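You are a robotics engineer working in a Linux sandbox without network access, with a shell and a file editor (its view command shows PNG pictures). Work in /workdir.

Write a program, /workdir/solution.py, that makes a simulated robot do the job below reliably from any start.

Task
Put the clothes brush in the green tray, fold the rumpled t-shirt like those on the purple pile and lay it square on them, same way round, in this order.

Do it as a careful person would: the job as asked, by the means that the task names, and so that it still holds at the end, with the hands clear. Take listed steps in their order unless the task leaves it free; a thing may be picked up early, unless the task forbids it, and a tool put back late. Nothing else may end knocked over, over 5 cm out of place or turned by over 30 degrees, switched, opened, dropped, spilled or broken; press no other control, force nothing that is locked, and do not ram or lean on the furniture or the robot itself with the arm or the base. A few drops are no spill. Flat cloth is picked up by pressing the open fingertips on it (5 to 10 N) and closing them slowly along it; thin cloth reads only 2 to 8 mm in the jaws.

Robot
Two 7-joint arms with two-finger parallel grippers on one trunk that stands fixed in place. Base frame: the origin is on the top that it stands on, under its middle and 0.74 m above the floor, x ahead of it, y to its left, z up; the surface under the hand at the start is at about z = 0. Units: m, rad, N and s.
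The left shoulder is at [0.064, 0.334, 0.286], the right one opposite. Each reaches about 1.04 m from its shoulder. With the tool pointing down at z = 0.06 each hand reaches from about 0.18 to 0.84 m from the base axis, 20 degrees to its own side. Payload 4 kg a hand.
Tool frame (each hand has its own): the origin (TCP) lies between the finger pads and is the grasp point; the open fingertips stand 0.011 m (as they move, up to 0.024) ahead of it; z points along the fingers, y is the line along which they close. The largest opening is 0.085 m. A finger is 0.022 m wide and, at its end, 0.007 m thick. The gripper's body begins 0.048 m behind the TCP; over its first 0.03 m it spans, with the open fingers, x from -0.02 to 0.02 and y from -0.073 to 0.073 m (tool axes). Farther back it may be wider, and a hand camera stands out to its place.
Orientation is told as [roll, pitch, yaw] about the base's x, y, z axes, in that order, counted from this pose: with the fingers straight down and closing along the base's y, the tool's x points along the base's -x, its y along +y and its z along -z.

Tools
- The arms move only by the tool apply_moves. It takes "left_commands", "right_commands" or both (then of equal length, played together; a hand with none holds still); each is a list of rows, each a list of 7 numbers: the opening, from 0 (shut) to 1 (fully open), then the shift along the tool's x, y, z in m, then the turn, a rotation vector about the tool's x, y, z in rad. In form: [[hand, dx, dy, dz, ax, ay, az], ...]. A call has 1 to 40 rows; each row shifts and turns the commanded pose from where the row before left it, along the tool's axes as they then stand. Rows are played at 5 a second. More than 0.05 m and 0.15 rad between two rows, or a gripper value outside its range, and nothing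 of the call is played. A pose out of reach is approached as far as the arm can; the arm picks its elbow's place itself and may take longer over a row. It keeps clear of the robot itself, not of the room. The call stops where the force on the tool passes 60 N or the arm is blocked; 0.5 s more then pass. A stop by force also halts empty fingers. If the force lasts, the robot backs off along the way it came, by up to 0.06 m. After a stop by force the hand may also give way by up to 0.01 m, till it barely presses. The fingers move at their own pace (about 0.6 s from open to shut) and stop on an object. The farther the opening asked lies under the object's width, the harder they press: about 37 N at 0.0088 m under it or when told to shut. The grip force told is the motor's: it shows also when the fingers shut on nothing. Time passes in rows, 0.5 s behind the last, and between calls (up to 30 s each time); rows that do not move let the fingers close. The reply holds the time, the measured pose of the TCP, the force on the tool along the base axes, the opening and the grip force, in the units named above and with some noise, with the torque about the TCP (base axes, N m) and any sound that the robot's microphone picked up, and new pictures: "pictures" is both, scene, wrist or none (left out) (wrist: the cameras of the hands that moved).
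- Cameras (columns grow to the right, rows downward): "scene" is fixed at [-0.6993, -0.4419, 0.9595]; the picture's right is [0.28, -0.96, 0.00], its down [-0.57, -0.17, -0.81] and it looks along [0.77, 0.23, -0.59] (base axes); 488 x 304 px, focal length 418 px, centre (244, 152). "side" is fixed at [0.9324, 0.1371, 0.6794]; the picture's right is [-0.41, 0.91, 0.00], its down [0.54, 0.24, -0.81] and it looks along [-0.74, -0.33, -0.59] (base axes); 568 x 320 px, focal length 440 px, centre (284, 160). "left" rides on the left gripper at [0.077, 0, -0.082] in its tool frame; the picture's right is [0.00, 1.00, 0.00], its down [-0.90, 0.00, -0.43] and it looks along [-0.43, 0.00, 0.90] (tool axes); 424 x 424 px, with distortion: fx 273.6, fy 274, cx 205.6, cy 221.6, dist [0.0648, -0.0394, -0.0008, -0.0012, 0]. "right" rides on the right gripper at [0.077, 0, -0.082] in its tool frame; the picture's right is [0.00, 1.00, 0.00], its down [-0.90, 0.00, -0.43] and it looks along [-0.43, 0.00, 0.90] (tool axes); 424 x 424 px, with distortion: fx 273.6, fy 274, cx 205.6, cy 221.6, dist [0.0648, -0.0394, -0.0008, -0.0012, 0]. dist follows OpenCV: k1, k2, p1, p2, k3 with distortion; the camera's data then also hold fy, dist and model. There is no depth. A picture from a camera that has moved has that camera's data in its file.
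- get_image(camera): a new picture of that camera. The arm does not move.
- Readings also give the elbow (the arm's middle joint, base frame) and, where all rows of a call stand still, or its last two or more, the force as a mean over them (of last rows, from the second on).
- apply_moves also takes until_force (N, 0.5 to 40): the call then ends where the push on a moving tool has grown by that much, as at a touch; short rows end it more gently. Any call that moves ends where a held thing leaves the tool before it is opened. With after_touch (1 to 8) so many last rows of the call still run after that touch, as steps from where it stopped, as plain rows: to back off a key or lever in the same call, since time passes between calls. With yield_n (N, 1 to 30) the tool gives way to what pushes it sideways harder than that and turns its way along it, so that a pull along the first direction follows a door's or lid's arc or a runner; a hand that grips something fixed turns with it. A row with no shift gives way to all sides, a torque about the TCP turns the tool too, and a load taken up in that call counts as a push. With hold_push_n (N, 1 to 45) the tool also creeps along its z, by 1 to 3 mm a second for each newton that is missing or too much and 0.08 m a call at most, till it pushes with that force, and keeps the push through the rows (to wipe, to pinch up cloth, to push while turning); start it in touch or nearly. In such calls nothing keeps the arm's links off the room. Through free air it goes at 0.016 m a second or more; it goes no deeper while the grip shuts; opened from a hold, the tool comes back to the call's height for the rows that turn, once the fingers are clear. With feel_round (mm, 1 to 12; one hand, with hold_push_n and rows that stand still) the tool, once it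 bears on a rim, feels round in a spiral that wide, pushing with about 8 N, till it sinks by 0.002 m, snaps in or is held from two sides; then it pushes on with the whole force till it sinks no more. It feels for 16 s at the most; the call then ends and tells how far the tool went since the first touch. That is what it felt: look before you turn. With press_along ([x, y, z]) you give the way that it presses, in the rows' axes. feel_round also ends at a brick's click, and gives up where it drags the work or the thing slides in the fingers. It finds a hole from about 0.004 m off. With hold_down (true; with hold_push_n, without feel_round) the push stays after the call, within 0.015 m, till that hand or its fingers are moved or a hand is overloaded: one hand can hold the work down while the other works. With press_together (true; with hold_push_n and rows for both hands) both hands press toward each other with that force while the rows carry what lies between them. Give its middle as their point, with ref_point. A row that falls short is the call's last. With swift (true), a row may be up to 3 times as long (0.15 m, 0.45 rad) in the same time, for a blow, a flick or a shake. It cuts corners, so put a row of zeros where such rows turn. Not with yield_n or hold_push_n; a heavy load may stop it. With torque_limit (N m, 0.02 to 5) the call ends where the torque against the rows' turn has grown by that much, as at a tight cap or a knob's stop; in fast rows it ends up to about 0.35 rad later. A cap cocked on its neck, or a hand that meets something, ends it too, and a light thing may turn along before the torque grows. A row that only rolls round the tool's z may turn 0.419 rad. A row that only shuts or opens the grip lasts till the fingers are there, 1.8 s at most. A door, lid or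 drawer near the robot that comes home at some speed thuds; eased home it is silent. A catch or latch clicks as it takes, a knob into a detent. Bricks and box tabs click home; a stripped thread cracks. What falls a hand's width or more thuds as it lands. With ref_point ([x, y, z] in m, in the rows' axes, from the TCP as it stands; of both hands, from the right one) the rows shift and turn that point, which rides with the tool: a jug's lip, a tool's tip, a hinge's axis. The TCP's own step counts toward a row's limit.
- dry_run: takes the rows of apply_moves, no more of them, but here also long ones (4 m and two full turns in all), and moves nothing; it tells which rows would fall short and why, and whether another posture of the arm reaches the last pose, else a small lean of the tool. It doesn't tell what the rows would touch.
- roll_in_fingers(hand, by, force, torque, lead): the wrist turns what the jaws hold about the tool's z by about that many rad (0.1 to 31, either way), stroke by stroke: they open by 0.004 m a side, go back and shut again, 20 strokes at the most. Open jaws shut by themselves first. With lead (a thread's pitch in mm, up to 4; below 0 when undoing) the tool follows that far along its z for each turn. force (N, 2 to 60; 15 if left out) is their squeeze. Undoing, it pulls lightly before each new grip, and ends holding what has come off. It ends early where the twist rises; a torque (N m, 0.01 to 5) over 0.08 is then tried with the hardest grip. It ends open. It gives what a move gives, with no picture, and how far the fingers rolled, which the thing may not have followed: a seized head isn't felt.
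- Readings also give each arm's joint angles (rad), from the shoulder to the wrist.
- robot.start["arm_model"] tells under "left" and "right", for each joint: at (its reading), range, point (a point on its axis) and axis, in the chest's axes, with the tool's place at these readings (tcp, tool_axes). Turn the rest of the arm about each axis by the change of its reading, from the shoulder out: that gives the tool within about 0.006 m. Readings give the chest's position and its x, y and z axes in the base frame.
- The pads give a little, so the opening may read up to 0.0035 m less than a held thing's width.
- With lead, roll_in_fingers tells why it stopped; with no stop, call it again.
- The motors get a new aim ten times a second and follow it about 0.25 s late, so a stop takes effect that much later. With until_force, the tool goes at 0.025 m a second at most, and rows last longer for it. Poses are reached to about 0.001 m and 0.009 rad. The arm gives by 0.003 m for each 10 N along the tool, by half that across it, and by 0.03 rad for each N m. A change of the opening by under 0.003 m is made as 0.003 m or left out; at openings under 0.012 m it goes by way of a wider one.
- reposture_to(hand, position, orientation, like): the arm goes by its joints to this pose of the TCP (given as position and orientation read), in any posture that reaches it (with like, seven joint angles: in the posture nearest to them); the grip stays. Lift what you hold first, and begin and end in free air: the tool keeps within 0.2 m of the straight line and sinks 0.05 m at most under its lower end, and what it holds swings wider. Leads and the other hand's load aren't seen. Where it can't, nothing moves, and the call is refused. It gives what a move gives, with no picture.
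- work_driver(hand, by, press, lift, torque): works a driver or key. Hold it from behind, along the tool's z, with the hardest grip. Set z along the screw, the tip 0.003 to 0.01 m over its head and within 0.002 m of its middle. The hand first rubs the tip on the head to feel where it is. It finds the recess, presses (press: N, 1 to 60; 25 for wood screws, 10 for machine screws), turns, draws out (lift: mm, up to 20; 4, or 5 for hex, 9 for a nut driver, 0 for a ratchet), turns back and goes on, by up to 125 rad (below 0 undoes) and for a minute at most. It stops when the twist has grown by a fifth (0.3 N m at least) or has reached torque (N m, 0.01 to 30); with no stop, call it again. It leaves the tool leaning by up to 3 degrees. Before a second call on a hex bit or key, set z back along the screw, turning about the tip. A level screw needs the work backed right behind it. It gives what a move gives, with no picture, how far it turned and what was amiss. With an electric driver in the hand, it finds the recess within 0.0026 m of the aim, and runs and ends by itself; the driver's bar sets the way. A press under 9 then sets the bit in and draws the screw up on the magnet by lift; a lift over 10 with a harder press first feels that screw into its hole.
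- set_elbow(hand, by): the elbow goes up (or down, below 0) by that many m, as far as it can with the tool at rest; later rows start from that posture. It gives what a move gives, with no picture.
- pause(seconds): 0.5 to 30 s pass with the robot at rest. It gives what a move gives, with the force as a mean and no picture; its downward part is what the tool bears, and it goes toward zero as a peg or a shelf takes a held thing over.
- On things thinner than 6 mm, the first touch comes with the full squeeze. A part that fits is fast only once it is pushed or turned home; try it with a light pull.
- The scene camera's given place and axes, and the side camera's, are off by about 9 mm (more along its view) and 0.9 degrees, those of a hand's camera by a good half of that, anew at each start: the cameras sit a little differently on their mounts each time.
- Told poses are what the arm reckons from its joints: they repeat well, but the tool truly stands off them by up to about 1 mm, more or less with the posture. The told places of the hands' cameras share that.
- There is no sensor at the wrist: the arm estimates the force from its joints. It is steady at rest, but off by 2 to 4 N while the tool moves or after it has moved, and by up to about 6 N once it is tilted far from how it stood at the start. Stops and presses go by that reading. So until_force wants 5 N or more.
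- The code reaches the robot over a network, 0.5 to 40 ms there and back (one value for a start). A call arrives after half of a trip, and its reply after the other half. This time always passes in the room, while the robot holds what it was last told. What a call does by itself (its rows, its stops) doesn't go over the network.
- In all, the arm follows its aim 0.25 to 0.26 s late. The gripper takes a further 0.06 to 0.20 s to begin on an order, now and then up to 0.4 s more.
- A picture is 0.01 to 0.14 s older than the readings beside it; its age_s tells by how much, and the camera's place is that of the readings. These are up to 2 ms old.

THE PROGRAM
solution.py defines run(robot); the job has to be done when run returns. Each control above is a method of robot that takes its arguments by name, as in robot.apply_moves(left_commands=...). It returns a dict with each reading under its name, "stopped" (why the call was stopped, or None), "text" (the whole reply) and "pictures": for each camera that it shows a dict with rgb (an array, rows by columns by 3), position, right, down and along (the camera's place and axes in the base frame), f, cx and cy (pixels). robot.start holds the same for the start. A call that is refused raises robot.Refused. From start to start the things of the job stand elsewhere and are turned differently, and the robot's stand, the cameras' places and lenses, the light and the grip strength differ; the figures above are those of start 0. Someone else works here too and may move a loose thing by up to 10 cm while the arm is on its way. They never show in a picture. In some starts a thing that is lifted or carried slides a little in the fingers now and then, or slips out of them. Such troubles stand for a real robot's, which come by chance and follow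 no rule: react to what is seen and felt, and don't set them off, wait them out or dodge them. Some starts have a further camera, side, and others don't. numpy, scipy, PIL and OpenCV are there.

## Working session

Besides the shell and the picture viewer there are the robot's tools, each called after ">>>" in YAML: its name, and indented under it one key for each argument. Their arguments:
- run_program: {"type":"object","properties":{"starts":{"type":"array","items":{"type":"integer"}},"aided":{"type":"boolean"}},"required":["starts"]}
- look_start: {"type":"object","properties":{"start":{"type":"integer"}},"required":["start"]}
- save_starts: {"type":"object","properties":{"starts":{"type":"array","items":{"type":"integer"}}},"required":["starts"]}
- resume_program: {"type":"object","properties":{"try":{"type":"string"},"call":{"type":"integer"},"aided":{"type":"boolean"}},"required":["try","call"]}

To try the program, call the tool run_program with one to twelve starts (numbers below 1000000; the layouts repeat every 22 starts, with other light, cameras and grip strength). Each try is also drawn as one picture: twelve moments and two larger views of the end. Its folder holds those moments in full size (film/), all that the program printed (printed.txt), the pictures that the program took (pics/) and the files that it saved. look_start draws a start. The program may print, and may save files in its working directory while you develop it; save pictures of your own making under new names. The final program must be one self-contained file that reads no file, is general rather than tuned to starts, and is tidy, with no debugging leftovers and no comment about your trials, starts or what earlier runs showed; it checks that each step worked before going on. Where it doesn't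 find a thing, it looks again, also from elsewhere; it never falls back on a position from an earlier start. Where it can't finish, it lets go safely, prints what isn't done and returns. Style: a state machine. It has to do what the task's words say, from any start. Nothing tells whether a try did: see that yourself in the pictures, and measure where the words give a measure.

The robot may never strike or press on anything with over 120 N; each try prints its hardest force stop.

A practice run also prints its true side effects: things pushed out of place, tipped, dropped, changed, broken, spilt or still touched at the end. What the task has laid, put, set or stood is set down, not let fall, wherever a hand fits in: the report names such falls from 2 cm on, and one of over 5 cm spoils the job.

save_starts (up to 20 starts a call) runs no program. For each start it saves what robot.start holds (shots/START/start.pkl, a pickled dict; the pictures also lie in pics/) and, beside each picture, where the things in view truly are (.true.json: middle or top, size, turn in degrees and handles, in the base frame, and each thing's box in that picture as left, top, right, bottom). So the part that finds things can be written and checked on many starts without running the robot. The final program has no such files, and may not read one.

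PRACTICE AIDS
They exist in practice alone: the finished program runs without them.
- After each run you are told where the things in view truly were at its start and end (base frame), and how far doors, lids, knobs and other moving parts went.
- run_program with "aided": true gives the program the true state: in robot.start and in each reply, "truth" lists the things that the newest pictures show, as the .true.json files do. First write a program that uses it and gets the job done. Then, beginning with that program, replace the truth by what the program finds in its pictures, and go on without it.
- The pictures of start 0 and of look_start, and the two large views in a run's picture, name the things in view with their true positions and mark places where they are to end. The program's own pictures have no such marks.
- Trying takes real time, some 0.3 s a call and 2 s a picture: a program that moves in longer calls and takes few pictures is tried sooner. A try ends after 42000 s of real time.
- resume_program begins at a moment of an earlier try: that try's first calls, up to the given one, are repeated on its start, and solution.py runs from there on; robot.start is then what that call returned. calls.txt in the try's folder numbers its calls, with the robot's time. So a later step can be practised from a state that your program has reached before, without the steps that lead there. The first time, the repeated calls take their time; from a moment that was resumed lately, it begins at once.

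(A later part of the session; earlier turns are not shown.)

```bash
cd /workdir && cat dev/src/30_sight.py dev/src/40_shirt.py
```

```text
# ----------------------------------------------------------------------------- seeing

UNSEEN, TABLE, FLOOR, PURPLE, GREEN, WOOD, ELSE = range(7)
WOODEN = (WOOD, FLOOR)  # pale wood has the colour of the floor
PILE_HEIGHT, TRAY_HEIGHT, BRUSH_HEIGHT, FURNITURE_HEIGHT = 0.062, 0.025, 0.034, 0.13
PILE_LENGTH, PILE_WIDTH, TRAY_LENGTH, TRAY_WIDTH = 0.229, 0.189, 0.212, 0.132
# A folded shirt from above, collar towards +x.
PILE_OUTLINE = np.array([-0.114 - 0.094j, 0.094 - 0.094j, 0.114 - 0.052j, 0.1, 0.114 + 0.052j, 0.094 + 0.094j,
                         -0.114 + 0.094j])
FREE_ROWS = 250  # the fingers cover the hand cameras' pictures below this row


def colours(rgb):
    """Warmth, greenness and brightness; the first two do not depend on the exposure."""
    red, green, blue = np.moveaxis(cv2.GaussianBlur(np.float32(rgb), (0, 0), 1.0) + 4, -1, 0)
    return np.log(red / blue), np.log(green * green / (red * blue)), (red + green + blue) / 3


def table_colour(pictures):
    """Warmth and greenness of the table, the least warm of the large bright surfaces."""
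    warmth, greenness, brightness = np.concatenate([colours(p["rgb"][:FREE_ROWS]) for p in pictures], 1)
    bright = (brightness > 0.6 * np.percentile(brightness, 90)) & (np.abs(greenness) < 0.4) & (warmth > -0.3)
    table = bright & (np.abs(warmth - np.percentile(warmth[bright], 10)) < 0.08)
    return np.median(warmth[table]), np.median(greenness[table])


class View:
    """A hand camera's picture, with each pixel sorted by what it shows."""

    def __init__(self, picture, robot_balls, finger_width, white, squint=0j):
        self.picture, self.position = picture, np.asarray(picture["position"])
        axes = np.array([picture["right"], picture["down"], picture["along"]])
        self.axes = Rotation.from_rotvec([squint.imag, squint.real, 0]).as_matrix().T @ axes
        warmth, greenness, brightness = colours(picture["rgb"])
        warmth, greenness = warmth - white[0], greenness - white[1]
        neutral = (np.abs(warmth) < 0.2) & (np.abs(greenness) < 0.2)
        self.light = brightness / (np.percentile(brightness[neutral], 90) if neutral.any() else 128)
        self.labels = np.select(
            [neutral & (self.light > 0.35),
             (greenness < -0.55) & (np.abs(warmth) < 0.45),
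             greenness > 0.7,
             (warmth > 0.25) & (warmth < 0.76) & (np.abs(greenness - 0.1) < 0.2) & (self.light > 0.25),
             (warmth > 0.7) & (greenness > -0.1) & (self.light > 0.35)],
            [TABLE, PURPLE, GREEN, FLOOR, WOOD], ELSE).astype(np.uint8)
        self.hide_robot(robot_balls, finger_width)

    def hide_robot(self, balls, finger_width):
        self.labels[-14:] = UNSEEN
        if finger_width > 0.08:
            self.labels[FREE_ROWS:, :118] = self.labels[FREE_ROWS:, 292:] = UNSEEN
        else:
            self.labels[FREE_ROWS - 10:] = UNSEEN
        for first, second in zip(balls[:-1], balls[1:]):
            for ball in np.linspace(first, second, 4) if np.linalg.norm(first - second) < 0.13 else [first]:
                offset = self.axes @ (ball[:3] - self.position)
                if offset[2] > 0.08 and np.hypot(*offset[:2]) < 1.3 * offset[2]:
                    radius = self.picture["f"] * (ball[3] + 0.008) * np.linalg.norm(offset) / offset[2] ** 2
                    cv2.circle(self.labels, [int(v) for v in self.pixels(ball[:3])], int(radius), UNSEEN, -1)

    def pixels(self, positions):
        offset = (positions - self.position) @ self.axes.T
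        x, y = np.clip(np.moveaxis(offset[..., :2] / np.maximum(offset[..., 2:], 1e-3), -1, 0), -1.3, 1.3)
        k1, k2, p1, p2, k3 = self.picture.get("dist", np.zeros(5))
        r2 = x * x + y * y
        gain = 1 + r2 * (k1 + r2 * (k2 + r2 * k3))
        x, y = x * gain + 2 * p1 * x * y + p2 * (r2 + 2 * x * x), y * gain + p1 * (r2 + 2 * y * y) + 2 * p2 * x * y
        return (np.float32(x * self.picture["f"] + self.picture["cx"]),
                np.float32(y * self.picture.get("fy", self.picture["f"]) + self.picture["cy"]))

    def from_above(self, height=0.0, image=None):
        """The labels (or another image of the picture's size) on the grid, at this height."""
        blend = cv2.INTER_NEAREST if image is None else cv2.INTER_LINEAR
        return cv2.remap(self.labels if image is None else image, *self.pixels(xyz(GRID, height)), blend)

    def shadow(self, box, height):
        """The cells that a box of this height covers or hides."""
        eye = flat(self.position)
        top = eye + (box.corners(0.012) - eye) * self.position[2] / (self.position[2] - height)
        return drawn(hull(np.append(box.corners(0.012), top)))


def merged(views, height=0.0):
    """Labels on the grid, each from the first view that sees the cell."""
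    labels = np.zeros(GRID.shape, np.uint8)
    for view in views:
        labels = np.where(labels == UNSEEN, view.from_above(height), labels)
    return labels


def solid(mask, gap=0.014):
    """A mask with its print, holes and specks removed."""
    return opened(ndimage.binary_fill_holes(closed(ndimage.binary_opening(mask), gap)), 0.004)


def squint_between(first, second):
    """A camera's error of aim, from two views straight down from one point with different yaw."""
    common = (np.abs(GRID - flat(first.position)) < 0.36)
    images = []
    for view in (first, second):
        common &= outside(view.from_above() == UNSEEN) > 0.04
        light = np.log(view.light)
        images.append(view.from_above(image=light - cv2.GaussianBlur(light, (0, 0), 8)))
    try:
        match, warp = cv2.findTransformECC(images[1], images[0], np.eye(2, 3, dtype=np.float32),
                                           cv2.MOTION_TRANSLATION, (3, 60, 1e-5), np.uint8(common), 5)
    except cv2.error:
        return 0j
    shift = CELL * complex(warp[1, 2], warp[0, 2])
    squint = shift / (first.position[2] * (flat(second.axes[0]) - flat(first.axes[0])))
    return squint if match > 0.6 and abs(squint) < 0.035 else 0j


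def camera_pose(point, height, yaw, pitch=0.0):
    """The tool's pose that puts its camera there, looking down with the picture's top towards `yaw`."""
    axes = tool_axes(yaw, (CAMERA_PITCH + pitch) * np.exp(1j * np.asarray(yaw)))
    return xyz(point, height) - axes @ CAMERA_IN_TOOL, axes


class Eyes:
    """Takes the hand cameras to where they see what is asked for."""

    def __init__(self, robot, arms):
        self.robot, self.arms = robot, arms
        self.white, self.squint = {}, dict.fromkeys(HANDS, 0j)

    def shoot(self, hand):
        balls = np.vstack([body(hand, self.arms.joints(hand))[:9], body(OTHER[hand], self.arms.joints(OTHER[hand])),
                           MAST_BALLS])
        return self.robot.get_image(camera=hand)["pictures"][hand], balls, self.arms.width(hand)

    def view(self, hand):
        return View(*self.shoot(hand), self.white[hand], self.squint[hand])

    def survey(self, distance=0.3):
        """Views all round both arms. The first two also tell each camera's colours and aim."""
        shots = {hand: [] for hand in HANDS}
        for swings, yaw in (((0.2, 0.2), 0.55), ((0.2, 0.2), -0.55), ((1.1, -0.4), 0), ((1.1, -1.1), 0),
                            ((-0.4, 1.1), 0), ((-1.1, 1.1), 0)):
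            goals = {}
            for hand, swing, side in zip(HANDS, swings, (1, -1)):
                goals[hand] = camera_pose(BASE[hand] + distance * np.exp(1j * side * swing), 0.64,
                                          side * (swing + yaw))
            self.arms.travel(goals)
            for hand in HANDS:
                shots[hand].append(self.shoot(hand))
        for hand in HANDS:
            self.white[hand] = table_colour([shot[0] for shot in shots[hand]])
            self.squint[hand] = squint_between(*[View(*shot, self.white[hand]) for shot in shots[hand][:2]])
        return [View(*shot, self.white[hand], self.squint[hand]) for hand in HANDS for shot in shots[hand]]

    def look(self, points, height=0.66, unlike=()):
        """One view that shows as many of the points as can be, from elsewhere than the views `unlike`."""
        points = np.atleast_1d(points)
        points = points[::len(points) // 80 + 1]
        distance, swing, yaw, pitch = (values.ravel() for values in np.meshgrid(
            np.arange(0.18, 0.8, 0.05), np.arange(-1.5, 1.55, 0.15), [-0.5, 0, 0.5], [-0.15, 0, 0.2]))
        options = []
        for hand in HANDS:
            eye = BASE[hand] + distance * np.exp(1j * swing)
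            positions, axes = camera_pose(eye, height, swing + yaw, pitch)
            joints, strain = posture(hand, positions, axes)
            rays = (xyz(points, 0) - xyz(eye, height)[:, None]) @ axes @ turn_about(1, -CAMERA_PITCH)
            up, side = rays[..., 0] / rays[..., 2], np.abs(rays[..., 1] / rays[..., 2])
            missed = np.minimum(ramp(up, 0.55, 0.8) + ramp(up, 0.08, -0.1) + ramp(side, 0.5, 0.74), 1).mean(1)
            behind = np.minimum(ramp(off_segment(BASE[OTHER[hand]], eye[:, None], points), 0.12, 0.05), 1).mean(1)
            cost = 6 * (missed + behind) + 2 * strain + np.abs(points.mean() - eye) / height
            for view in unlike:
                cost += 3 * (np.abs(flat(view.position) - eye) < 0.12)
            balls = body(hand, joints, Arms.ELBOW_SLACK)
            room = np.minimum(self.arms.site.gap(balls),
                              gap_between(balls, body(OTHER[hand], posture(OTHER[hand], *parked(OTHER[hand]))[0])))
            best = np.argmin(cost + 99 * (room < 0.04))
            options.append((cost[best] + 4 * self.arms.holds(hand), hand, positions[best], axes[best]))
        _, hand, position, axes = min(options, key=lambda option: option[0])
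        self.arms.travel({hand: (position, axes)})
        return self.view(hand)


def fit_outline(outline, mask, unseen, near, search, along=0j):
    """Where, near a point, the points of an outline lie best on a mask's edge: centre, direction and misfit.

    If `along` is given, the direction is roughly that.
    """
    distance, seen = outside(mask), outside(unseen) > 0.012

    def misfit(params):
        place, turn = params[:, :1] + 1j * params[:, 1:2], np.exp(1j * params[:, 2:])
        edge, inner = (place + turn * outline * scale for scale in (1, 0.6))
        return (np.where(at(seen, edge), np.minimum(np.abs(between_cells(distance, edge)), 0.014), 0.012).mean(1)
                + 0.03 * (at(seen, inner) & ~at(mask, inner)).mean(1)
                + 0.004 * abs(along) * ramp(np.abs(np.angle(turn[:, 0] * np.conj(along))), 0.6, 1.2))

    guesses = np.random.default_rng(0).uniform(-1, 1, (3000, 3)) * [search, search, np.pi] + [near.real, near.imag, 0]
    (x, y, angle), cost = minimise(misfit, guesses, [0.012, 0.012, 0.12], keep=8)
    return complex(x, y), np.exp(1j * angle), cost


def find_tray(views, within):
    """The green tray's rim, or None."""
    labels = merged(views, TRAY_HEIGHT - 0.004)
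    rim = Box(0j, 1, TRAY_LENGTH, TRAY_WIDTH)
    for patch in patches(solid(labels == GREEN, 0.03) & within, 0.015):
        centre, along, misfit = fit_outline(spaced(rim.corners(), 48), patch, labels == UNSEEN, GRID[patch].mean(), 0.03)
        if misfit < 0.006:
            return replace(rim, centre=centre, along=along)
    return None


def find_brush(views, within, height):
    """The brush's wooden back, taken to be at this height; or None."""
    labels = merged(views, height)
    for patch in patches(opened(closed(np.isin(labels, WOODEN), 0.004), 0.004) & within, 0.0015):
        box = Box.around(patch)
        if 0.115 < box.length < 0.19 and box.width < 0.075 and np.mean(labels[patch] == WOOD) > 0.15:
            return box
    return None


def print_on(pile, labels):
    """The middle of the print that shows on the pile, or None."""
    emblem = pile.mask(-0.018) & np.isin(labels, (TABLE, ELSE))
    return GRID[emblem].mean() if area(emblem) > 3e-4 else None


def find_pile(views, near, search=0.12):
    """The pile near a point, with `along` towards its collar, and how ill the outline fits."""
    top, foot = merged(views, PILE_HEIGHT - 0.006), merged(views, 0.01)
    gap = 0.025 if area((top == WOOD) & (np.abs(GRID - near) < 0.12)) > 0.002 else 0.008
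    purple = solid(np.isin(top, (PURPLE, WOOD)), gap) & solid(np.isin(foot, (PURPLE, WOOD, UNSEEN)), gap)
    outline = spaced(PILE_OUTLINE, 48)
    centre, along, misfit = fit_outline(outline, purple, top == UNSEEN, near, search)
    emblem = print_on(Box(centre, along, PILE_WIDTH, PILE_WIDTH), top)
    if emblem is not None and abs(centre - emblem) > 0.012:
        centre, along, misfit = fit_outline(outline, purple, top == UNSEEN, centre, 0.03, unit(centre - emblem))
    return Box(centre, along, PILE_LENGTH, PILE_WIDTH), misfit


def pick_out_pile(views, within):
    """Of the purple things in view, the one that is squared up or has the brush on it; or None."""
    top, options = merged(views, PILE_HEIGHT), [(0.01, None)]
    for patch in patches(opened(solid(np.isin(top, (PURPLE, WOOD)) & within), 0.03), 0.02):
        if area(patch & (top == PURPLE)) > 0.012:
            near = GRID[patch].mean()
            pile, misfit = find_pile(sorted(views, key=lambda view: abs(flat(view.position) - near)), near, 0.2)
            options.append((misfit - 0.006 * (area(pile.mask() & (top == WOOD)) > 0.002), pile))
    return min(options, key=lambda option: option[0])[1]


class Site:
    """The table top and what stands on it."""

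    def __init__(self):
        self.surface = np.zeros(GRID.shape, bool)
        self.obstacles = [(np.zeros(GRID.shape), FURNITURE_HEIGHT)]
        self.pile = self.tray = self.room = self.ease = None

    def chart(self, views):
        """Find the table top, and the furniture on and around it."""
        labels = np.array([view.from_above() for view in views])
        seen = (labels != UNSEEN).sum(0)

        def mostly(*kinds):
            return np.isin(labels, kinds).sum(0) > 0.5 * seen

        things = solid(np.isin(labels, (PURPLE, GREEN)).sum(0) > 0.25 * seen, 0.035)
        robot = np.min([np.abs(GRID - point) for point in (0, *BASE.values())], 0) < 0.1
        tops = patches(opened(closed(mostly(TABLE) | things | robot, 0.015), 0.03), 0.2)
        bare = opened(mostly(TABLE), 0.015) & (tops[0] if tops else False)
        if area(bare) < 0.1:
            raise Setback("the table was not found")
        extent = drawn(hull(GRID[bare]))
        self.surface = tops[0] & extent
        furniture = opened(~self.surface & ~(mostly(FLOOR, TABLE) & ~extent), 0.008)
        self.obstacles = [(outside(furniture), FURNITURE_HEIGHT)]

    def within(self, margin=0.03):
        return outside(self.surface) < margin

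    def arrange(self, pile, tray):
        """Note where the pile and the tray stand, and so where cloth may lie and hands may work."""
        self.pile, self.tray = pile, tray
        furniture, off_pile, off_tray = self.obstacles[0][0], outside(pile.mask(0.006)), outside(tray.mask())
        self.obstacles[1:] = [(off_pile, PILE_HEIGHT), (off_tray, BRUSH_HEIGHT + 0.004)]
        edge = -outside(self.surface)
        self.room = np.min([edge + 0.015, furniture, off_pile, off_tray,
                            *(np.abs(GRID - point) - 0.055 for point in (0, *BASE.values()))], 0)
        cramped = (ramp(furniture, 0.11, 0.06) + ramp(off_pile, 0.06, 0.025) + ramp(off_tray, 0.05, 0.02)
                   + ramp(edge, 0.045, 0.015))
        self.ease = {}
        for hand, base in BASE.items():
            reach = np.abs(GRID - base)
            self.ease[hand] = np.minimum(9, cramped + ramp(reach, 0.66, 0.85) + ramp(reach, 0.28, 0.16)
                                         + ramp(off_segment(0, base, GRID), 0.18, 0.115)
                                         + ramp(off_segment(BASE[OTHER[hand]], base, GRID), 0.2, 0.13))

    def gap(self, balls):
        """The least room between an arm and the site, the mast or its own fixed column."""
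        own = gap_between(balls[..., -len(HAND_BALLS):, :], balls[..., :4, :]) - 0.04
        balls = balls[..., 4:, :]
        cells, heights = cell(flat(balls)), balls[..., 2]
        gaps = np.min([np.hypot(np.maximum(distance[cells], 0), np.maximum(heights - height, 0))
                       for distance, height in self.obstacles], 0) - balls[..., 3]
        table = (heights - balls[..., 3])[..., :-FINGER_BALLS]
        return np.min([gaps.min(-1), table.min(-1), gap_between(balls, MAST_BALLS) - 0.01, own], 0)


# ----------------------------------------------------------------------------- the shirt

# The spread shirt in its own plane: x across, y from the hem to the collar.
HEM, ARMPIT, CUFF, SLEEVE, NECK, THROAT = 0.152, 0.152 + 0.24j, 0.195 + 0.227j, 0.245 + 0.305j, 0.052 + 0.42j, 0.403j
HALF_OUTLINE = np.array([HEM, ARMPIT, CUFF, SLEEVE, NECK])
OUTLINE = np.concatenate([HALF_OUTLINE, [THROAT], -np.conj(HALF_OUTLINE[::-1])])
OFF_SHIRT = outside(drawn(OUTLINE))
MIDDLE = 0.22j
EMBLEM = Box(0.285j, 1j, 0.08, 0.125)
# Where the shirt is taken hold of: a point, and the way in from there. Foot and yoke are on a side fold's crease.
HOLDS = {"hem": (HEM, unit(-1 + 1j)), "sleeve": (SLEEVE, unit(-1 - 0.22j)),
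         "shoulder": (0.13 + 0.3735j, unit(-0.51 - 0.86j)), "foot": (0.085 + 0.022j, 0), "yoke": (0.08 + 0.365j, 0)}
INSET = 0.023  # of a pinch, from the outline
STRIP_WIDTH = 0.17  # with both sides folded; it widens a little when it is lifted


def sided(own, side):
    return own if side > 0 else -np.conj(own)


def hold_point(name, side):
    point, inward = HOLDS[name]
    return sided(point + INSET * inward, side)


@dataclass
class Lie:
    """How the shirt lies: placed at `origin`, turned by `turn`, and flat but for one crease.

    What would be to the right of the line through `crease` along `ridge` is folded over to its left.
    The fields may be arrays, to try many lies at once.
    """
    origin: complex
    turn: complex
    crease: complex = -9j
    ridge: complex = 1

    def spread(self, own):
        return self.origin + self.turn * own

    def own(self, point):
        return (point - self.origin) / self.turn

    def carried(self, before, after):
        """The lie after two points of the shirt have been taken to new places."""
        turn = unit(after[0] - after[1]) / unit(before[0] - before[1])
        return Lie(np.mean(after) + turn * (self.origin - np.mean(before)), turn * self.turn)

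    def depth(self, point):
        return cross(self.ridge, point - self.crease)

    def across(self, point):
        return mirror(point, self.crease, self.ridge)

    def place(self, own):
        point = self.spread(own)
        return np.where(self.depth(point) < 0, self.across(point), point)

    def layers(self, point):
        """The signed distances of a point from the unfolded part and from the flap."""
        return at(OFF_SHIRT, self.own(point)), at(OFF_SHIRT, self.own(self.across(point)))

    def off(self, point):
        return np.maximum(np.minimum(*self.layers(point)), -self.depth(point))

    def falls_open(self, first, second):
        """Whether the shirt's body is rid of the crease when it hangs from these two of its own points."""
        if self.depth(self.spread(np.array([HEM, -HEM, ARMPIT + 0.1j, -np.conj(ARMPIT + 0.1j), THROAT]))).min() > -0.015:
            return True
        sides, line = np.sign(self.depth(self.spread(np.array([first, second])))), unit(second - first)
        down = self.turn * 1j * line * np.sign(cross(line, MIDDLE - first))
        return sides[0] != sides[1] or sides[0] * cross(self.ridge, down) < -0.4


def fit_lie(mask, creased):
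    """The lie that best explains a silhouette, and its misfit in metres."""
    distance, contour = outside(mask), border(mask)
    edge, outline, middle = spaced(contour, 64), spaced(OUTLINE, 56), GRID[mask].mean()
    rng = np.random.default_rng(0)

    def lies(params):
        x, y, angle, offset, slant = np.moveaxis(params[..., None], -2, 0)
        turn, ridge = np.exp(1j * angle), np.exp(1j * slant)
        return Lie(x + 1j * y - turn * MIDDLE, turn, middle - 1j * ridge * offset, ridge)

    def misfit(params):
        lie = lies(params)
        return (np.clip(at(distance, lie.place(outline)), 0, 0.04).mean(1)
                + np.minimum(np.abs(lie.off(edge)), 0.04).mean(1))

    creases = [(9.0, 0.0)]
    if creased:
        ring = flat(cv2.approxPolyDP(np.float32(xyz(hull(contour), 0)[:, :2]), 0.01, True)[:, 0])
        sides = np.roll(ring, -1) - ring
        creases = [(cross(unit(sides[k]), middle - ring[k]), np.angle(sides[k]))
                   for k in np.argsort(-np.abs(sides))[:7] if abs(sides[k]) > 0.07]
    fits = [minimise(misfit, rng.uniform(-1, 1, (4000, 5)) * [0.12, 0.12, np.pi, 0, 0]
                     + [middle.real, middle.imag, 0, *crease], [0.02, 0.02, 0.12, 0.006, 0.03]) for crease in creases]
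    params, cost = min(fits, key=lambda fit: fit[1])
    return Lie(*(complex(value[0]) for value in vars(lies(params)).values())), cost


@dataclass
class Grip:
    """A place to pinch, and the direction for the jaws to close in."""
    point: complex
    closing: complex
    height: float = 0.002  # of the fingertips


class Cloth:
    """The shirt as seen from above: its silhouette, what shows of its print, and the cells that were hidden."""

    def __init__(self, mask, emblem, hidden):
        self.mask, self.emblem, self.hidden, self.points = mask, emblem, hidden, GRID[mask]
        self.middle = self.points.mean()

    @staticmethod
    def extreme(points, outward):
        reach = dot(outward, points)
        return points[reach > reach.max() - 0.005].mean() + 0.003 * outward

    def edge(self, near, outward, breadth=FINGER_WIDTH):
        """Where a line through a point leaves the cloth."""
        offsets = (self.points - near) / outward
        offsets = offsets[(np.abs(offsets.real) < 0.06) & (np.abs(offsets.imag) < breadth / 2)]
        if not len(offsets):
            raise Setback("an edge of the shirt was not found")
        return near + outward * (offsets.real.max() + CELL / 2)

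    def tip_grip(self, tip, inset=0.014):
        inward = unit(self.points[np.abs(self.points - tip) < 0.05].mean() - tip)
        return Grip(tip + inset * inward, 1j * inward)

    def tips(self):
        """The corners that stick out."""
        found = []
        for outward in np.exp(1j * np.arange(0, 2 * np.pi, 0.13)):
            tip = self.extreme(self.points, outward)
            bulk = np.mean(at(self.mask, tip + 0.04 * np.exp(1j * np.arange(0, 2 * np.pi, 0.1))))
            found.append((bulk, tip))
        tips = []
        for bulk, tip in sorted(found, key=lambda entry: entry[0]):
            if (bulk < 0.42 or len(tips) < 2) and at(self.mask, self.tip_grip(tip, 0.012).point) \
                    and all(abs(tip - other) > 0.05 for other in tips):
                tips.append(tip)
        return tips

    def hold_grip(self, lie, hold, partner):
        """The grip on a named part, or None if the part is missing or shares its place with another."""
        own, inward = (sided(value, hold[1]) for value in HOLDS[hold[0]])
        point = complex(lie.place(own))
        outward, closing = (unit(point - complex(lie.place(own + 0.005 * way)))
                            for way in (inward, 1j * unit(hold_point(*partner) - hold_point(*hold))))
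        near = self.points[np.abs(self.points - point) < 0.05]
        if len(near) < 30:
            return None
        if lie.depth(point) < 0.05:
            tip = self.extreme(near, lie.ridge * np.sign(dot(lie.ridge, point - self.middle)))
            return self.tip_grip(tip, 0.02) if abs(tip - point) < 0.042 and hold[0] != "shoulder" else None
        if max(lie.layers(point - INSET * outward)) < 0.02:
            return None
        if hold[0] == "shoulder":
            near = near[np.abs(cross(outward, near - point)) < 0.012]
        tip = self.extreme(near, outward) if len(near) else np.inf
        return Grip(tip - INSET * outward, closing) if abs(tip - point) < 0.035 else None

    def crease_grips(self, lie, side):
        """The grips for folding one side under."""
        foot, yoke = (lie.spread(hold_point(name, side)) for name in ("foot", "yoke"))
        return {"foot": Grip(self.edge(foot, -1j * lie.turn) + 1j * lie.turn * HOLDS["foot"][0].imag, lie.turn),
                "yoke": Grip(yoke, lie.turn)}

    def squared(self, along):
        """A folded shirt's box, with its axis near `along`, and how far its edges stray from straight lines."""
        for _ in range(3):
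            offsets = (self.points - self.middle) / along
            start, end = np.quantile(offsets.real, [0.002, 0.998])
            places = np.linspace(start + 0.02, end - 0.035, 12)
            slices = [offsets.imag[np.abs(offsets.real - place) < 0.008] for place in places]
            right, left = np.array([(across.min(), across.max()) for across in slices]).T
            slope, shift = np.polyfit(places, (left + right) / 2, 1)
            box = Box(self.middle + along * ((start + end) / 2 * (1 + 1j * slope) + 1j * shift),
                      along * unit(1 + 1j * slope), end - start + CELL / 2, np.max(left - right))
            along = box.along
        return box, max(np.ptp(edge - np.polyval(np.polyfit(places, edge, 1), places)) for edge in (left, right))

    def trunk_lie(self, lie, folded=0):
        """The lie fitted to the edges of the body alone, leaving out a side that is folded."""
        trunk = spaced(OUTLINE, 100)
        trunk = trunk[(np.abs(trunk.real) < HEM + 0.001) & (folded * trunk.real < 0.06)]
        centre, turn, _ = fit_outline(trunk - MIDDLE, self.mask, self.hidden, lie.spread(MIDDLE), 0.06, lie.turn)
        return Lie(centre - turn * MIDDLE, turn)

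    def is_flat(self, lie, folded=0):
        """Whether the body lies flat, but for a side that is folded, with the sleeves at least partly out."""
        off, across, gone = lie.off(GRID), lie.own(GRID).real, outside(self.mask | self.hidden)
        missing = (gone > 0.004) & (off < -0.01) & (np.abs(across) < 0.125) & (folded * across < STRIP_WIDTH / 2 - 0.022)
        extra = self.mask & ((off > 0.025) | (folded * across > STRIP_WIDTH / 2 + 0.016))
        sleeves = [lie.spread(side * 0.165 + 1j * np.linspace(0.25, 0.34, 10)) for side in (1, -1) if side != folded]
        return area(missing) < 2e-4 and area(extra) < 3e-4 and all(at(gone, sleeve).min() < 0 for sleeve in sleeves)

    def face(self, lie):
        """1 if the unfolded part lies with its print up, -1 if down, 0 if that can't be told."""
        printed = GRID[self.emblem]
        near_emblem = EMBLEM.mask(0.025)
        up, down = (at(near_emblem, lie.own(points)).sum() * CELL ** 2 for points in (printed, lie.across(printed)))
        if max(up, down) > 4e-4:
            return 1 if up > down else -1
        own = GRID[EMBLEM.mask()]
        bare = np.maximum(*lie.layers(lie.place(own))) > 0.015
        if bare.mean() < 0.3:
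            return 0
        return -1 if np.median(lie.depth(lie.spread(own[bare]))) > 0 else 1
```

```bash
cd /workdir && cat dev/src/45_paths.py dev/src/48_brush.py dev/src/50_plans.py
```

```text
# ----------------------------------------------------------------------------- paths for pinching and carrying

TIP = 0.021  # the nearly shut fingertips stand so far ahead of the TCP
ON_CLOTH, HOVER = 0.002, 0.11  # heights of the fingertips
SWEEP = 0.03  # the opened fingers stroke so far on, to flatten the pleat that they held
UNFIT = 50.0
# The twists, and the tilts (splay + i pitch), from which the poses of a path are chosen.
NEAT_POSES = np.array([0, np.pi]), np.add.outer(np.arange(-8, 9) * 0.13, 1j * np.arange(-4, 5) * 0.2).ravel()
LOOSE_POSES = np.arange(20) * np.pi / 10, np.concatenate(
    [[0]] + [size * np.exp(2j * np.pi * np.arange(count) / count) for size, count in ((0.2, 6), (0.42, 8), (0.66, 8))])


@dataclass
class Plan:
    """Each hand's positions and axes: above its pinch, at it, and so on to the release and clear of it."""
    cost: float = UNFIT
    paths: dict = None
    heading: complex = 0j  # the way that the cloth goes at the end
    lands: np.ndarray = None  # points where it will lie

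    def part(self, rows):
        return {hand: (positions[rows], axes[rows]) for hand, (positions, axes) in self.paths.items()}

    def undone(self):
        """The way back from the pinch."""
        return replace(self, paths=self.part([0, 1, 0]))

    def widened(self, by):
        """The same plan with the hands so much farther apart."""
        shift = xyz(unit(flat(self.paths["left"][0] - self.paths["right"][0])) * by / 2, 0)
        return replace(self, paths={hand: (positions + SIDE[hand] * shift, axes)
                                    for hand, (positions, axes) in self.paths.items()})


def cheapest(plans):
    return min([Plan(), *plans], key=lambda plan: plan.cost)


class Ways:
    """The poses that a hand may have at each row of a track, and the best path through them.

    A row has the fingertips' x, y and z, and the angle along which the jaws should close. The tool may
    twist about the vertical, splay about the line of closing, and pitch about the pinched ridge.
    In `neat` work it only pitches, as the other two turns would wring the cloth.
    """

    def __init__(self, site, hand, track, neat):
        twist, tilt = (values.ravel() for values in np.meshgrid(*(NEAT_POSES if neat else LOOSE_POSES)))
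        yaw = track[:, 3:] + np.pi / 2 + twist
        tilt = tilt + (not neat) * easy_lean(hand, flat(track), track[:, 2] + TIP)[:, None] / np.exp(1j * yaw)
        skewed = np.abs(tilt[1].imag) > 0.15
        tilt[1] = tilt[1].real  # both fingertips have to meet the table
        splay = tilt.real
        self.axes = turn_about(2, yaw) @ turn_about(0, tilt.imag) @ tool_axes(0.0, splay + 0j)
        self.positions = track[:, None, :3] - TIP / 2 * self.axes[..., 2]
        self.positions[..., 2] += (TIP * np.cos(splay) + FINGER_WIDTH * np.abs(np.sin(splay))) / 2
        self.positions[[0, -1]] -= xyz(HOVER * flat(self.axes[[0, -1], ..., 2]), 0)  # it comes and goes lengthwise
        joints, strain = posture(hand, self.positions, self.axes)
        self.balls = np.float32(body(hand, joints, Arms.ELBOW_SLACK))
        gap = site.gap(self.balls)
        gap[-2] = np.minimum(gap[-2], site.gap(self.balls[-2] + [*xyz(SWEEP * unit(flat(track[-2] - track[-3])), 0), 0]))
        weight = np.full((len(track), 1), 1.5 / len(track))
        weight[[1, -2]] = [[1], [0.5]]
        self.cost = (weight * (np.sin(twist) ** 2 + 0.7 * strain + 0.5 * np.abs(tilt) ** 2)
                     + 0.3 * ramp(gap, 0.02, 0.003) + UNFIT * ((strain > 1.3) | (gap < 0)))
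        self.cost[1] += 1.5 * splay[1] ** 2 + UNFIT * (np.abs(splay[1]) > 0.95) + neat * UNFIT * skewed
        joints = np.float32(joints)
        squares = (joints ** 2).sum(-1)
        moves = squares[:-1, :, None] + squares[1:, None] - 2 * joints[:-1] @ joints[1:].transpose(0, 2, 1)
        wringing = (np.abs(np.angle(np.exp(1j * (twist[:, None] - twist))))
                    + (1 if neat else 0.2) * np.abs(splay[:-1, :, None] - splay[1:, None]))
        wringing[[0, -1]] *= 0.1
        self.moves = np.float32(0.25 * moves + UNFIT * (moves > 3) + (20 if neat else 0.8) * wringing)
        self.choose(0 * self.cost)

    def choose(self, extra):
        """Find the cheapest path, with these further costs of the poses."""
        total, came = self.cost[0] + extra[0], []
        for moves, cost in zip(self.moves, (self.cost + extra)[1:]):
            totals = np.float32(total[:, None]) + moves
            came.append(totals.argmin(0))
            total = totals.min(0) + cost
        picks = [total.argmin()]
        for origins in came[::-1]:
            picks.insert(0, origins[picks[0]])
        self.picks = np.arange(len(picks)), np.array(picks)
        self.total = total.min() - extra[self.picks].sum()


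def make_plan(site, tracks, neat, cost=0.0):
    """Paths along {hand: track}, from pinch to release, that keep the arms clear of everything."""
    ways = {}
    for hand, track in tracks.items():
        clear = track[[0, -1]] + [0, 0, HOVER, 0]
        ways[hand] = Ways(site, hand, np.vstack([clear[0], track, clear[1]]), neat)
        if ways[hand].total >= UNFIT:
            return Plan()

    def arm(hand):
        if hand in ways:
            return ways[hand].balls[ways[hand].picks]
        return body(hand, posture(hand, *parked(hand))[0], Arms.ELBOW_SLACK)[None]

    def nearness(gap):
        return 0.15 * ramp(gap, 0.04, 0.015) + 2 * ramp(gap, 0.018, 0.008)

    for care in (0.1, 0.4, 1.0):
        for hand, way in ways.items():
            gap = gap_between(way.balls, arm(OTHER[hand])[:, None])
            extra = nearness(gap)
            extra[[0, -1]] += 0.3 * ramp(gap[[0, -1]], 0.09, 0.03)
            way.choose(care * extra)
    gap = gap_between(arm("left"), arm("right"))
    cost += sum(way.total for way in ways.values()) + nearness(gap).sum() + UNFIT * (gap.min() < 0.008)
    return Plan(cost, {hand: (way.positions[way.picks], way.axes[way.picks]) for hand, way in ways.items()},
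                unit(sum(flat(track[-1] - track[-2]) for track in tracks.values())))


# ----------------------------------------------------------------------------- planning for the brush

def brush_poses(hand, point, height, yaw, tilt):
    """Poses for a grip on the level brush, and above it: their strain, and the arm's body."""
    axes = tool_axes(yaw, tilt * np.exp(1j * yaw))
    joints, strain = posture(hand, xyz(point, np.array([height, 0.24])), axes[..., None, :, :])
    return axes, strain.max(-1), body(hand, joints)


def plan_into_tray(site, hand, tilt):
    """The cost and the tool's axes for setting the brush down in the tray."""
    askew = np.array([0, 0, 0.2, 0.2, -0.2, -0.2])
    axes, strain, balls = brush_poses(hand, site.tray.centre, BRUSH_HEIGHT,
                                      np.angle(site.tray.along) + askew + np.pi * np.arange(6), tilt)
    cost = strain + 2 * np.abs(askew) + ramp(gap_between(balls[..., 4:, :], MAST_BALLS).min(-1), 0.05, 0.01)
    cost += UNFIT * (strain > 1.3)
    return cost.min(), axes[cost.argmin()]


def plan_brush(site, brush, height):
    """The hand, tilt and tool axes for taking the brush, such that it can go on into the tray."""
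    options = []
    for hand in HANDS:
        for tilt in np.arange(-6, 7) * 0.1:
            axes, strain, balls = brush_poses(hand, brush.centre, height,
                                              np.angle(brush.along) + np.array([0, np.pi]), tilt)
            cost = strain + tilt ** 2 + ramp(site.gap(balls[..., :-2, :]).min(-1), 0.02, 0.003) + UNFIT * (strain > 1.3)
            options.append((cost.min() + min(plan_into_tray(site, hand, tilt)[0], 20), hand, tilt, axes[cost.argmin()]))
    cost, *choice = min(options, key=lambda option: option[0])
    if cost >= UNFIT:
        raise Setback("the brush is out of reach")
    return choice


# ----------------------------------------------------------------------------- planning the folds

# The shirt lies face up. Each fold is made by pinching up its crease, so that the flap hangs, and by setting the
# crease down again with the flap beneath. The first side fold also takes the shirt to where it can be stacked
# from, and the cross fold is set down on the pile.
LAY_HEIGHT = 0.012  # of the fingertips, where they let go
TUCK = [(0.155, 0.14), (0.004, LAY_HEIGHT)]  # how a crease is set down: distance behind its place, and height
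TAUT = 0.008  # a crease is stretched by so much
CHEST, CHEST_SPAN = 0.224, 0.1  # from the collar to the cross fold, and between the two pinches on it
OVERHANG = 0.045  # the folded shirt first hangs so far over the pile's edge, and is then drawn up
HARDEST_FOLD = 20.0  # a plan that costs more is not worth trying


def plan_second_fold(site, foot, yoke, side):
    """Fold a side under where the shirt lies."""
    up = unit(yoke - foot)
    outward = side * up / 1j
    inward, height, taut = through([(0, ON_CLOTH, 0)] + [(*key, TAUT / 2) for key in TUCK], [4, 4]).T
    tracks = [np.column_stack([xyz(point - inward * outward + taut * away, height), np.angle(outward) + 0 * height])
              for point, away in ((foot, -up), (yoke, up))]
    return cheapest(make_plan(site, dict(zip(hands, tracks)), neat=True) for hands in (HANDS, HANDS[::-1]))


def plan_stack(site, start, up, height=0.001):
    """Lift the strip by its cross fold, carry it to the pile's collar end, and draw it on to the pile."""
    pile, hang = site.pile, CHEST - 0.02
    end = pile.centre + pile.along * (PILE_LENGTH / 2 - hang)
    top, brink, low = PILE_HEIGHT + hang + 0.03, PILE_HEIGHT + hang - OVERHANG, PILE_HEIGHT + 0.022
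    keys = [(start, height), (start, 0.7 * hang), (start, top), (end + (hang + 0.035) * pile.along, top),
            (end + (hang + 0.035) * pile.along, brink + 0.005), (end + (hang - 0.02) * pile.along, brink),
            (end + OVERHANG * pile.along, low + 0.006), (end, low)]
    plans = []
    for way in (1, -1):
        first, last = np.angle(way * up), np.angle(way * pile.along)
        early = np.clip(last - first, -0.55, 0.55)
        angles = [first, first + early / 2, first + early] + [last] * 5
        x, y, height, angle = through([(point.real, point.imag, z, turn) for (point, z), turn in zip(keys, angles)],
                                      [2, 2, 6, 1, 1, 3, 2]).T
        across = 0.5j * CHEST_SPAN * np.exp(1j * angle)
        plans.append(make_plan(site, {hand: np.column_stack([xyz(x + 1j * y + SIDE[hand] * across, height), angle])
                                      for hand in HANDS}, neat=True))
    return cheapest(plans)


# ----------------------------------------------------------------------------- planning where to lay the shirt

DRAG = 0.07  # cloth that is laid down is pulled this much farther, to smooth it
LIFT_ROWS = 5


def crowding(left, right):
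    """The cost of the arms' nearness, with the hands above these points."""
    apart = np.minimum(off_segment(left, BASE["right"], right), off_segment(right, BASE["left"], left))
    crossed = ((cross(left - BASE["left"], BASE["right"] - BASE["left"])
                * cross(left - BASE["left"], right - BASE["left"]) < 0)
               & (cross(right - BASE["right"], BASE["left"] - BASE["right"])
                  * cross(right - BASE["right"], left - BASE["right"]) < 0))
    return ramp(apart, 0.22, 0.135) + 9 * crossed


def elbowing(left, right):
    """The same for points so near each other that the tools have to lean apart."""
    middle = (left + right) / 2
    natural = unit(unit(BASE["left"] - middle) - unit(BASE["right"] - middle))
    reach = np.maximum(np.abs(left - BASE["left"]), np.abs(right - BASE["right"]))
    return ramp(reach, 0.6, 0.76) + ramp(dot(natural, unit(left - right)), 0.25, -0.15)


def two_hands(site, left, right, nearness=crowding):
    """A rough cost of the hands working at these points of the table."""
    return at(site.ease["left"], left) + at(site.ease["right"], right) + nearness(left, right)


def any_two_hands(site, *stops, nearness=crowding):
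    """The same for pairs of points in turn, whichever hand takes which."""
    return np.min([np.max([two_hands(site, *pair[::way], nearness) for pair in stops], 0) for way in (1, -1)], 0)


def aloft(hand, point):
    reach = np.abs(point - BASE[hand])
    return (ramp(reach, 0.78, 0.93) + ramp(reach, 0.24, 0.15) + ramp(off_segment(0, BASE[hand], point), 0.2, 0.12)
            + ramp(off_segment(BASE[OTHER[hand]], BASE[hand], point), 0.26, 0.16))


def finishing_cost(site, spread, side):
    """A rough cost of folding this side and stacking a shirt whose own points `spread` takes to the table."""
    crease, pile = np.array([hold_point("foot", side), hold_point("yoke", side)]), site.pile
    pair = np.array([0.5, -0.5]) * CHEST_SPAN
    at_pile = np.array([max(elbowing(*(pile.centre + pile.along * (end + 1j * way * pair))) for end in (-0.09, 0.14))
                        for way in (1, -1)])
    return (any_two_hands(site, spread(crease), spread(crease - side * TUCK[0][0]))
            + np.min([two_hands(site, *spread(1j * (NECK.imag - CHEST) - way * pair), elbowing) + extra
                      for way, extra in zip((1, -1), at_pile - at_pile.min())], 0))


class Lays:
    """The places where cloth that hangs from the hands could be laid, and what they cost.

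    `shape` has points of the laid cloth: x from the right hand to the left one, y behind the hands.
    Cloth that is `folding` hangs from a crease.
    """

    def __init__(self, site, hands, span, shape, folding=False):
        self.site, self.span, self.shape, self.folding = site, span, shape, folding
        self.top = shape.imag.max() + 0.07
        self.end, self.back, side = (values.ravel() for values in np.meshgrid(
            GRID[::4, ::4][site.room[::4, ::4] > 0.02], np.exp(1j * np.arange(40) * np.pi / 20), (1, -1)[:len(hands)]))
        self.line = self.back / (1j * side)
        self.cost = 0.6 * sum(at(site.ease[hand], self.place(SIDE[hand] * span / 2)) for hand in hands)
        self.keep(self.cost < 3)
        stops = {hand: self.place(SIDE[hand] * span / 2 + 1j * np.linspace(0, self.top + DRAG, 7)) for hand in hands}
        for hand in hands:
            skimmed = self.place(SIDE[hand] * span / 2 + 1j * np.linspace(0.015 - SWEEP, DRAG + 0.04, 5))
            self.cost += 0.6 * aloft(hand, stops[hand][1:]).max(0) + ramp(at(site.room, skimmed).min(0), 0.05, 0.02)
        if len(hands) == 2:
            self.cost += 0.6 * crowding(**stops)[[0, -1]].sum(0)
        self.keep(self.cost < 4)
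        for shift, weight in ((0, 1.0), (1j * (DRAG - 0.02), 0.4)):
            cramped = np.minimum(ramp(at(site.room, self.place(shape + shift)), 0.035, 0.0), 12)
            self.cost += weight * (0.5 * cramped.max(0) + 3 * cramped.mean(0))
        self.keep(np.argsort(self.cost)[:30000 if folding else 8000])

    def keep(self, which):
        self.end, self.back, self.line, self.cost = (values[which] for values in
                                                     (self.end, self.back, self.line, self.cost))

    def place(self, points):
        """Where each lay takes these points of the shape."""
        return self.end + np.multiply.outer(np.real(points), self.line) + np.multiply.outer(np.imag(points), self.back)

    def unlike(self, k):
        """How far each lay is from this one."""
        return np.abs(self.end - self.end[k]) + 0.15 * (np.abs(self.back - self.back[k]) + np.abs(self.line - self.line[k]))

    def tracks(self, k, grips, middle):
        """Lift the cloth until it hangs, carry it over, and pull it down along the table."""
        points, low = [grip.point for grip in grips.values()], min(grip.height for grip in grips.values())
        centre, first_line = np.mean(points), points[0] - points[-1]
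        start, finish = np.angle(first_line / 1j), np.angle(self.line[k] / 1j)
        span, descent = self.span, [(DRAG + 0.085, 0.09), (DRAG + 0.015, 0.024), (0.015, LAY_HEIGHT)]
        if self.folding:
            span, descent = abs(first_line) + TAUT, [(DRAG + 0.18, 0.16), *TUCK]
        keys = [(centre, low, start, abs(first_line), 1), ((centre + middle) / 2, self.top + low, start, span, 0)]
        keys += [(self.end[k] + behind * self.back[k], height, finish, span, 0)
                 for behind, height in [(self.top + DRAG - 0.03 * self.folding, self.top), *descent]]
        x, y, height, angle, width, twisted = through([(point.real, point.imag, *rest) for point, *rest in keys],
                                                      [LIFT_ROWS, 7, 4, 2, 3]).T
        tracks = {}
        for hand, grip in grips.items():
            point = x + 1j * y + SIDE[hand] * 0.5j * width * np.exp(1j * angle)
            closing = angle if len(grips) == 2 else np.unwrap(np.angle(point - BASE[hand]))
            twist = np.angle((grip.closing / np.exp(1j * closing[0])) ** 2) / 2
            tracks[hand] = np.column_stack([xyz(point, height), closing + twist * (twisted if len(grips) == 2 else 1)])
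        return tracks

    def plan(self, grips, middle, outlook, tries=6):
        """The best plan from these grips, counting the cost of the work to come after each lay."""
        cost, best = self.cost + outlook, Plan()
        for hand, grip in grips.items():
            over = self.place(SIDE[hand] * self.span / 2 + 1j * (self.top + DRAG))
            cost += 0.3 * aloft(hand, np.linspace((grip.point + middle) / 2, over, 6)[1:-1]).max(0)
        for _ in range(tries):
            if not len(cost) or cost.min() + 1 > best.cost:
                break
            k = cost.argmin()
            plan = make_plan(self.site, self.tracks(k, grips, middle), self.folding, cost[k])
            best = cheapest([best, replace(plan, lands=self.place(self.shape)[:, k])])
            cost[self.unlike(k) < (0.01 if self.folding else 0.12)] = np.inf
        return best


def plan_draw_out(site, middle, grips):
    """Lift the shirt by one of these (grip, cost) and lay it out as a strip."""
    strip = spaced(np.array([0, 0.08 + 0.2j, 0.06 + 0.38j, 0.52j, -0.06 + 0.38j, -0.08 + 0.2j]), 24)
    best = Plan()
    for hand in HANDS:
        lays = Lays(site, [hand], 0.0, strip)
        outlook = np.mean([any_two_hands(site, lays.place(np.array([0.02j, end]))) for end in (0.42j, 0.5j)], 0)
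        for grip, extra in sorted(grips, key=lambda entry: entry[1]):
            if aloft(hand, grip.point) < 4 and extra + 1 < best.cost:
                best = cheapest([best, lays.plan({hand: grip}, middle, outlook + extra, tries=3)])
    return best


def plan_open_strip(site, cloth, ends):
    """Lift a strip by both ends, so that it unrolls, and lay it out."""
    sail = spaced(np.array([0.25, 0.2 + 0.18j, 0.08 + 0.3j, -0.08 + 0.3j, -0.2 + 0.18j, -0.25]), 30)
    lays = Lays(site, HANDS, abs(ends[0].point - ends[1].point) + 0.03, np.append(sail, 0.55 * sail + 0.05j))
    outlook = np.mean([np.minimum(*(extra + any_two_hands(site, lays.place(sided(np.array([end, 0.07 + 0.27j]), side)))
                                    for end, extra in ((0.24, 0), (-0.24, 1)))) for side in (1, -1)], 0)
    return cheapest(lays.plan(dict(zip(HANDS, grips)), cloth.middle, outlook) for grips in (ends, ends[::-1])
                    if two_hands(site, grips[0].point, grips[1].point) < 9)


# The ways to hang the shirt: the left and the right hand's hold, and the chance that it then lies flat.
HANGS = {((left, side), (right, side if left != right else -side)): chance for side in (1, -1)
         for left, right, chance in (("hem", "hem", 0.7), ("hem", "sleeve", 0.3), ("sleeve", "hem", 0.3),
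                                     ("shoulder", "shoulder", 0.2), ("sleeve", "sleeve", 0))}
# The ways to hang it for the first side fold.
FOLDS = [((left, side), (right, side)) for side in (1, -1) for left, right in (("foot", "yoke"), ("yoke", "foot"))]


class Strategy:
    """Looks several lays ahead, to get the shirt flat and face up, and then to where it can be stacked from."""

    ONE_MORE, HOPELESS, REHEARSALS = 3.0, 40.0, 12

    def __init__(self, site):
        self.site, self.lays, self.again, self.outlook = site, {}, {}, {}
        for fold in FOLDS:
            self.outlook[fold] = self.rehearse(fold)
        best = {fold: self.lowest(fold) for fold in FOLDS}
        retake, finish = {}, {}
        for hang in HANGS:
            spread = self.spreader(hang)
            retake[hang] = {other: two_hands(site, *spread(np.array([hold_point(*hold) for hold in other])))
                            for other in (*HANGS, *FOLDS)}
            finish[hang] = np.min([retake[hang][fold] + best[fold] for fold in FOLDS], 0) + 99 * self.face_down(spread)
            best[hang] = self.HOPELESS
        for _ in range(12):
            for hang, chance in HANGS.items():
                again = self.ONE_MORE + np.min([retake[hang][other] + best[other] for other in HANGS], 0)
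                self.again[hang], self.outlook[hang] = again, again + chance * np.minimum(finish[hang] - again, 0)
                best[hang] = self.lowest(hang)

    @staticmethod
    def kind(hang):
        return hang[0][0], hang[1][0]

    @staticmethod
    def face_down(spread):
        middle, across, up = spread(MIDDLE + np.array([0, 0.01, 0.01j]))
        return cross(across - middle, up - middle) < 0

    def lowest(self, hang):
        return (self.lays[self.kind(hang)].cost + self.outlook[hang]).min(initial=self.HOPELESS)

    def spreader(self, hang):
        """The function that takes points of the face-up shirt to where each lay of this hang puts them."""
        left, right = (hold_point(*hold) for hold in hang)

        def hanging(own):
            point = (own - (left + right) / 2) / unit(left - right)
            return point.real + 1j * np.abs(point.imag)

        if self.kind(hang) not in self.lays:
            outline = spaced(OUTLINE, 36)
            shape = hanging(np.concatenate([OUTLINE, outline, MIDDLE + 0.55 * (outline[::2] - MIDDLE),
                                            np.linspace(left, right, 6)]))
            if hang[0][0] == hang[1][0]:
                shape = np.clip(shape.real, -0.195, 0.195) + 1j * shape.imag  # loose sleeves need little room
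            self.lays[self.kind(hang)] = Lays(self.site, HANDS, abs(left - right), shape, hang in FOLDS)
        return lambda own: self.lays[self.kind(hang)].place(hanging(own))

    def rehearse(self, fold):
        """Plan what follows the most promising lays of a first fold; return its cost, which is UNFIT for the rest."""
        spread, side = self.spreader(fold), -fold[0][1]
        lays = self.lays[self.kind(fold)]
        foot, yoke, chest, collar = spread(np.array([hold_point("foot", side), hold_point("yoke", side),
                                                     1j * (NECK.imag - CHEST), THROAT]))
        estimate = lays.cost + finishing_cost(self.site, spread, side) + 99 * self.face_down(spread)
        outlook = np.full(len(estimate), UNFIT)
        for _ in range(self.REHEARSALS):
            if estimate.min(initial=UNFIT) > self.HOPELESS / 2 or (outlook < 3).sum() >= 4:
                break
            k = estimate.argmin()
            cost = plan_stack(self.site, chest[k], unit(collar[k] - chest[k])).cost
            if cost < HARDEST_FOLD:
                outlook[k] = 0.6 * (cost + plan_second_fold(self.site, foot[k], yoke[k], side).cost)
            estimate += 4 * min(outlook[k] / 6, 2) * np.exp(-(lays.unlike(k) / 0.12) ** 2) + 99 * (lays.unlike(k) < 0.05)
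        return outlook

    def plan_first_fold(self, cloth, lie):
        """The side to fold first, and its plan."""
        options = []
        for fold in FOLDS:
            grips = [cloth.crease_grips(lie, side)[name] for name, side in fold]
            if two_hands(self.site, grips[0].point, grips[1].point) < 12:
                plan = self.lays[self.kind(fold)].plan(dict(zip(HANDS, grips)), cloth.middle, self.outlook[fold], tries=4)
                options.append((fold[0][1], plan))
        return min(options, key=lambda option: option[1].cost, default=(0, Plan()))

    def plan_hang(self, cloth, lie, recent):
        """The next hang and its plan; hangs like the `recent` ones are the less likely to help."""
        face, options, best = cloth.face(lie), [], (None, Plan())
        for hang in HANGS:
            grips = cloth.hold_grip(lie, *hang), cloth.hold_grip(lie, *hang[::-1])
            if all(grips):
                mirrored = tuple((name, -side) for name, side in hang)
                opens = lie.falls_open(*(hold_point(*hold) for hold in hang))
                after = self.outlook if opens else self.again
                outlook = (((1 + face) * after[hang] + (1 - face) * after[mirrored]) / 2 + 2 * (not opens)
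                           + 0.8 * sum(set(self.kind(hang)) == set(self.kind(other)) for other in recent)
                           + 0.5 * two_hands(self.site, grips[0].point, grips[1].point))
                lays = self.lays[self.kind(hang)]
                options.append(((lays.cost + outlook).min(initial=UNFIT), hang, lays, grips, outlook))
        for estimate, hang, lays, grips, outlook in sorted(options, key=lambda option: option[0]):
            if estimate + 1 < best[1].cost:
                plan = lays.plan(dict(zip(HANDS, grips)), cloth.middle, outlook)
                best = (hang, plan) if plan.cost < best[1].cost else best
        return best
```

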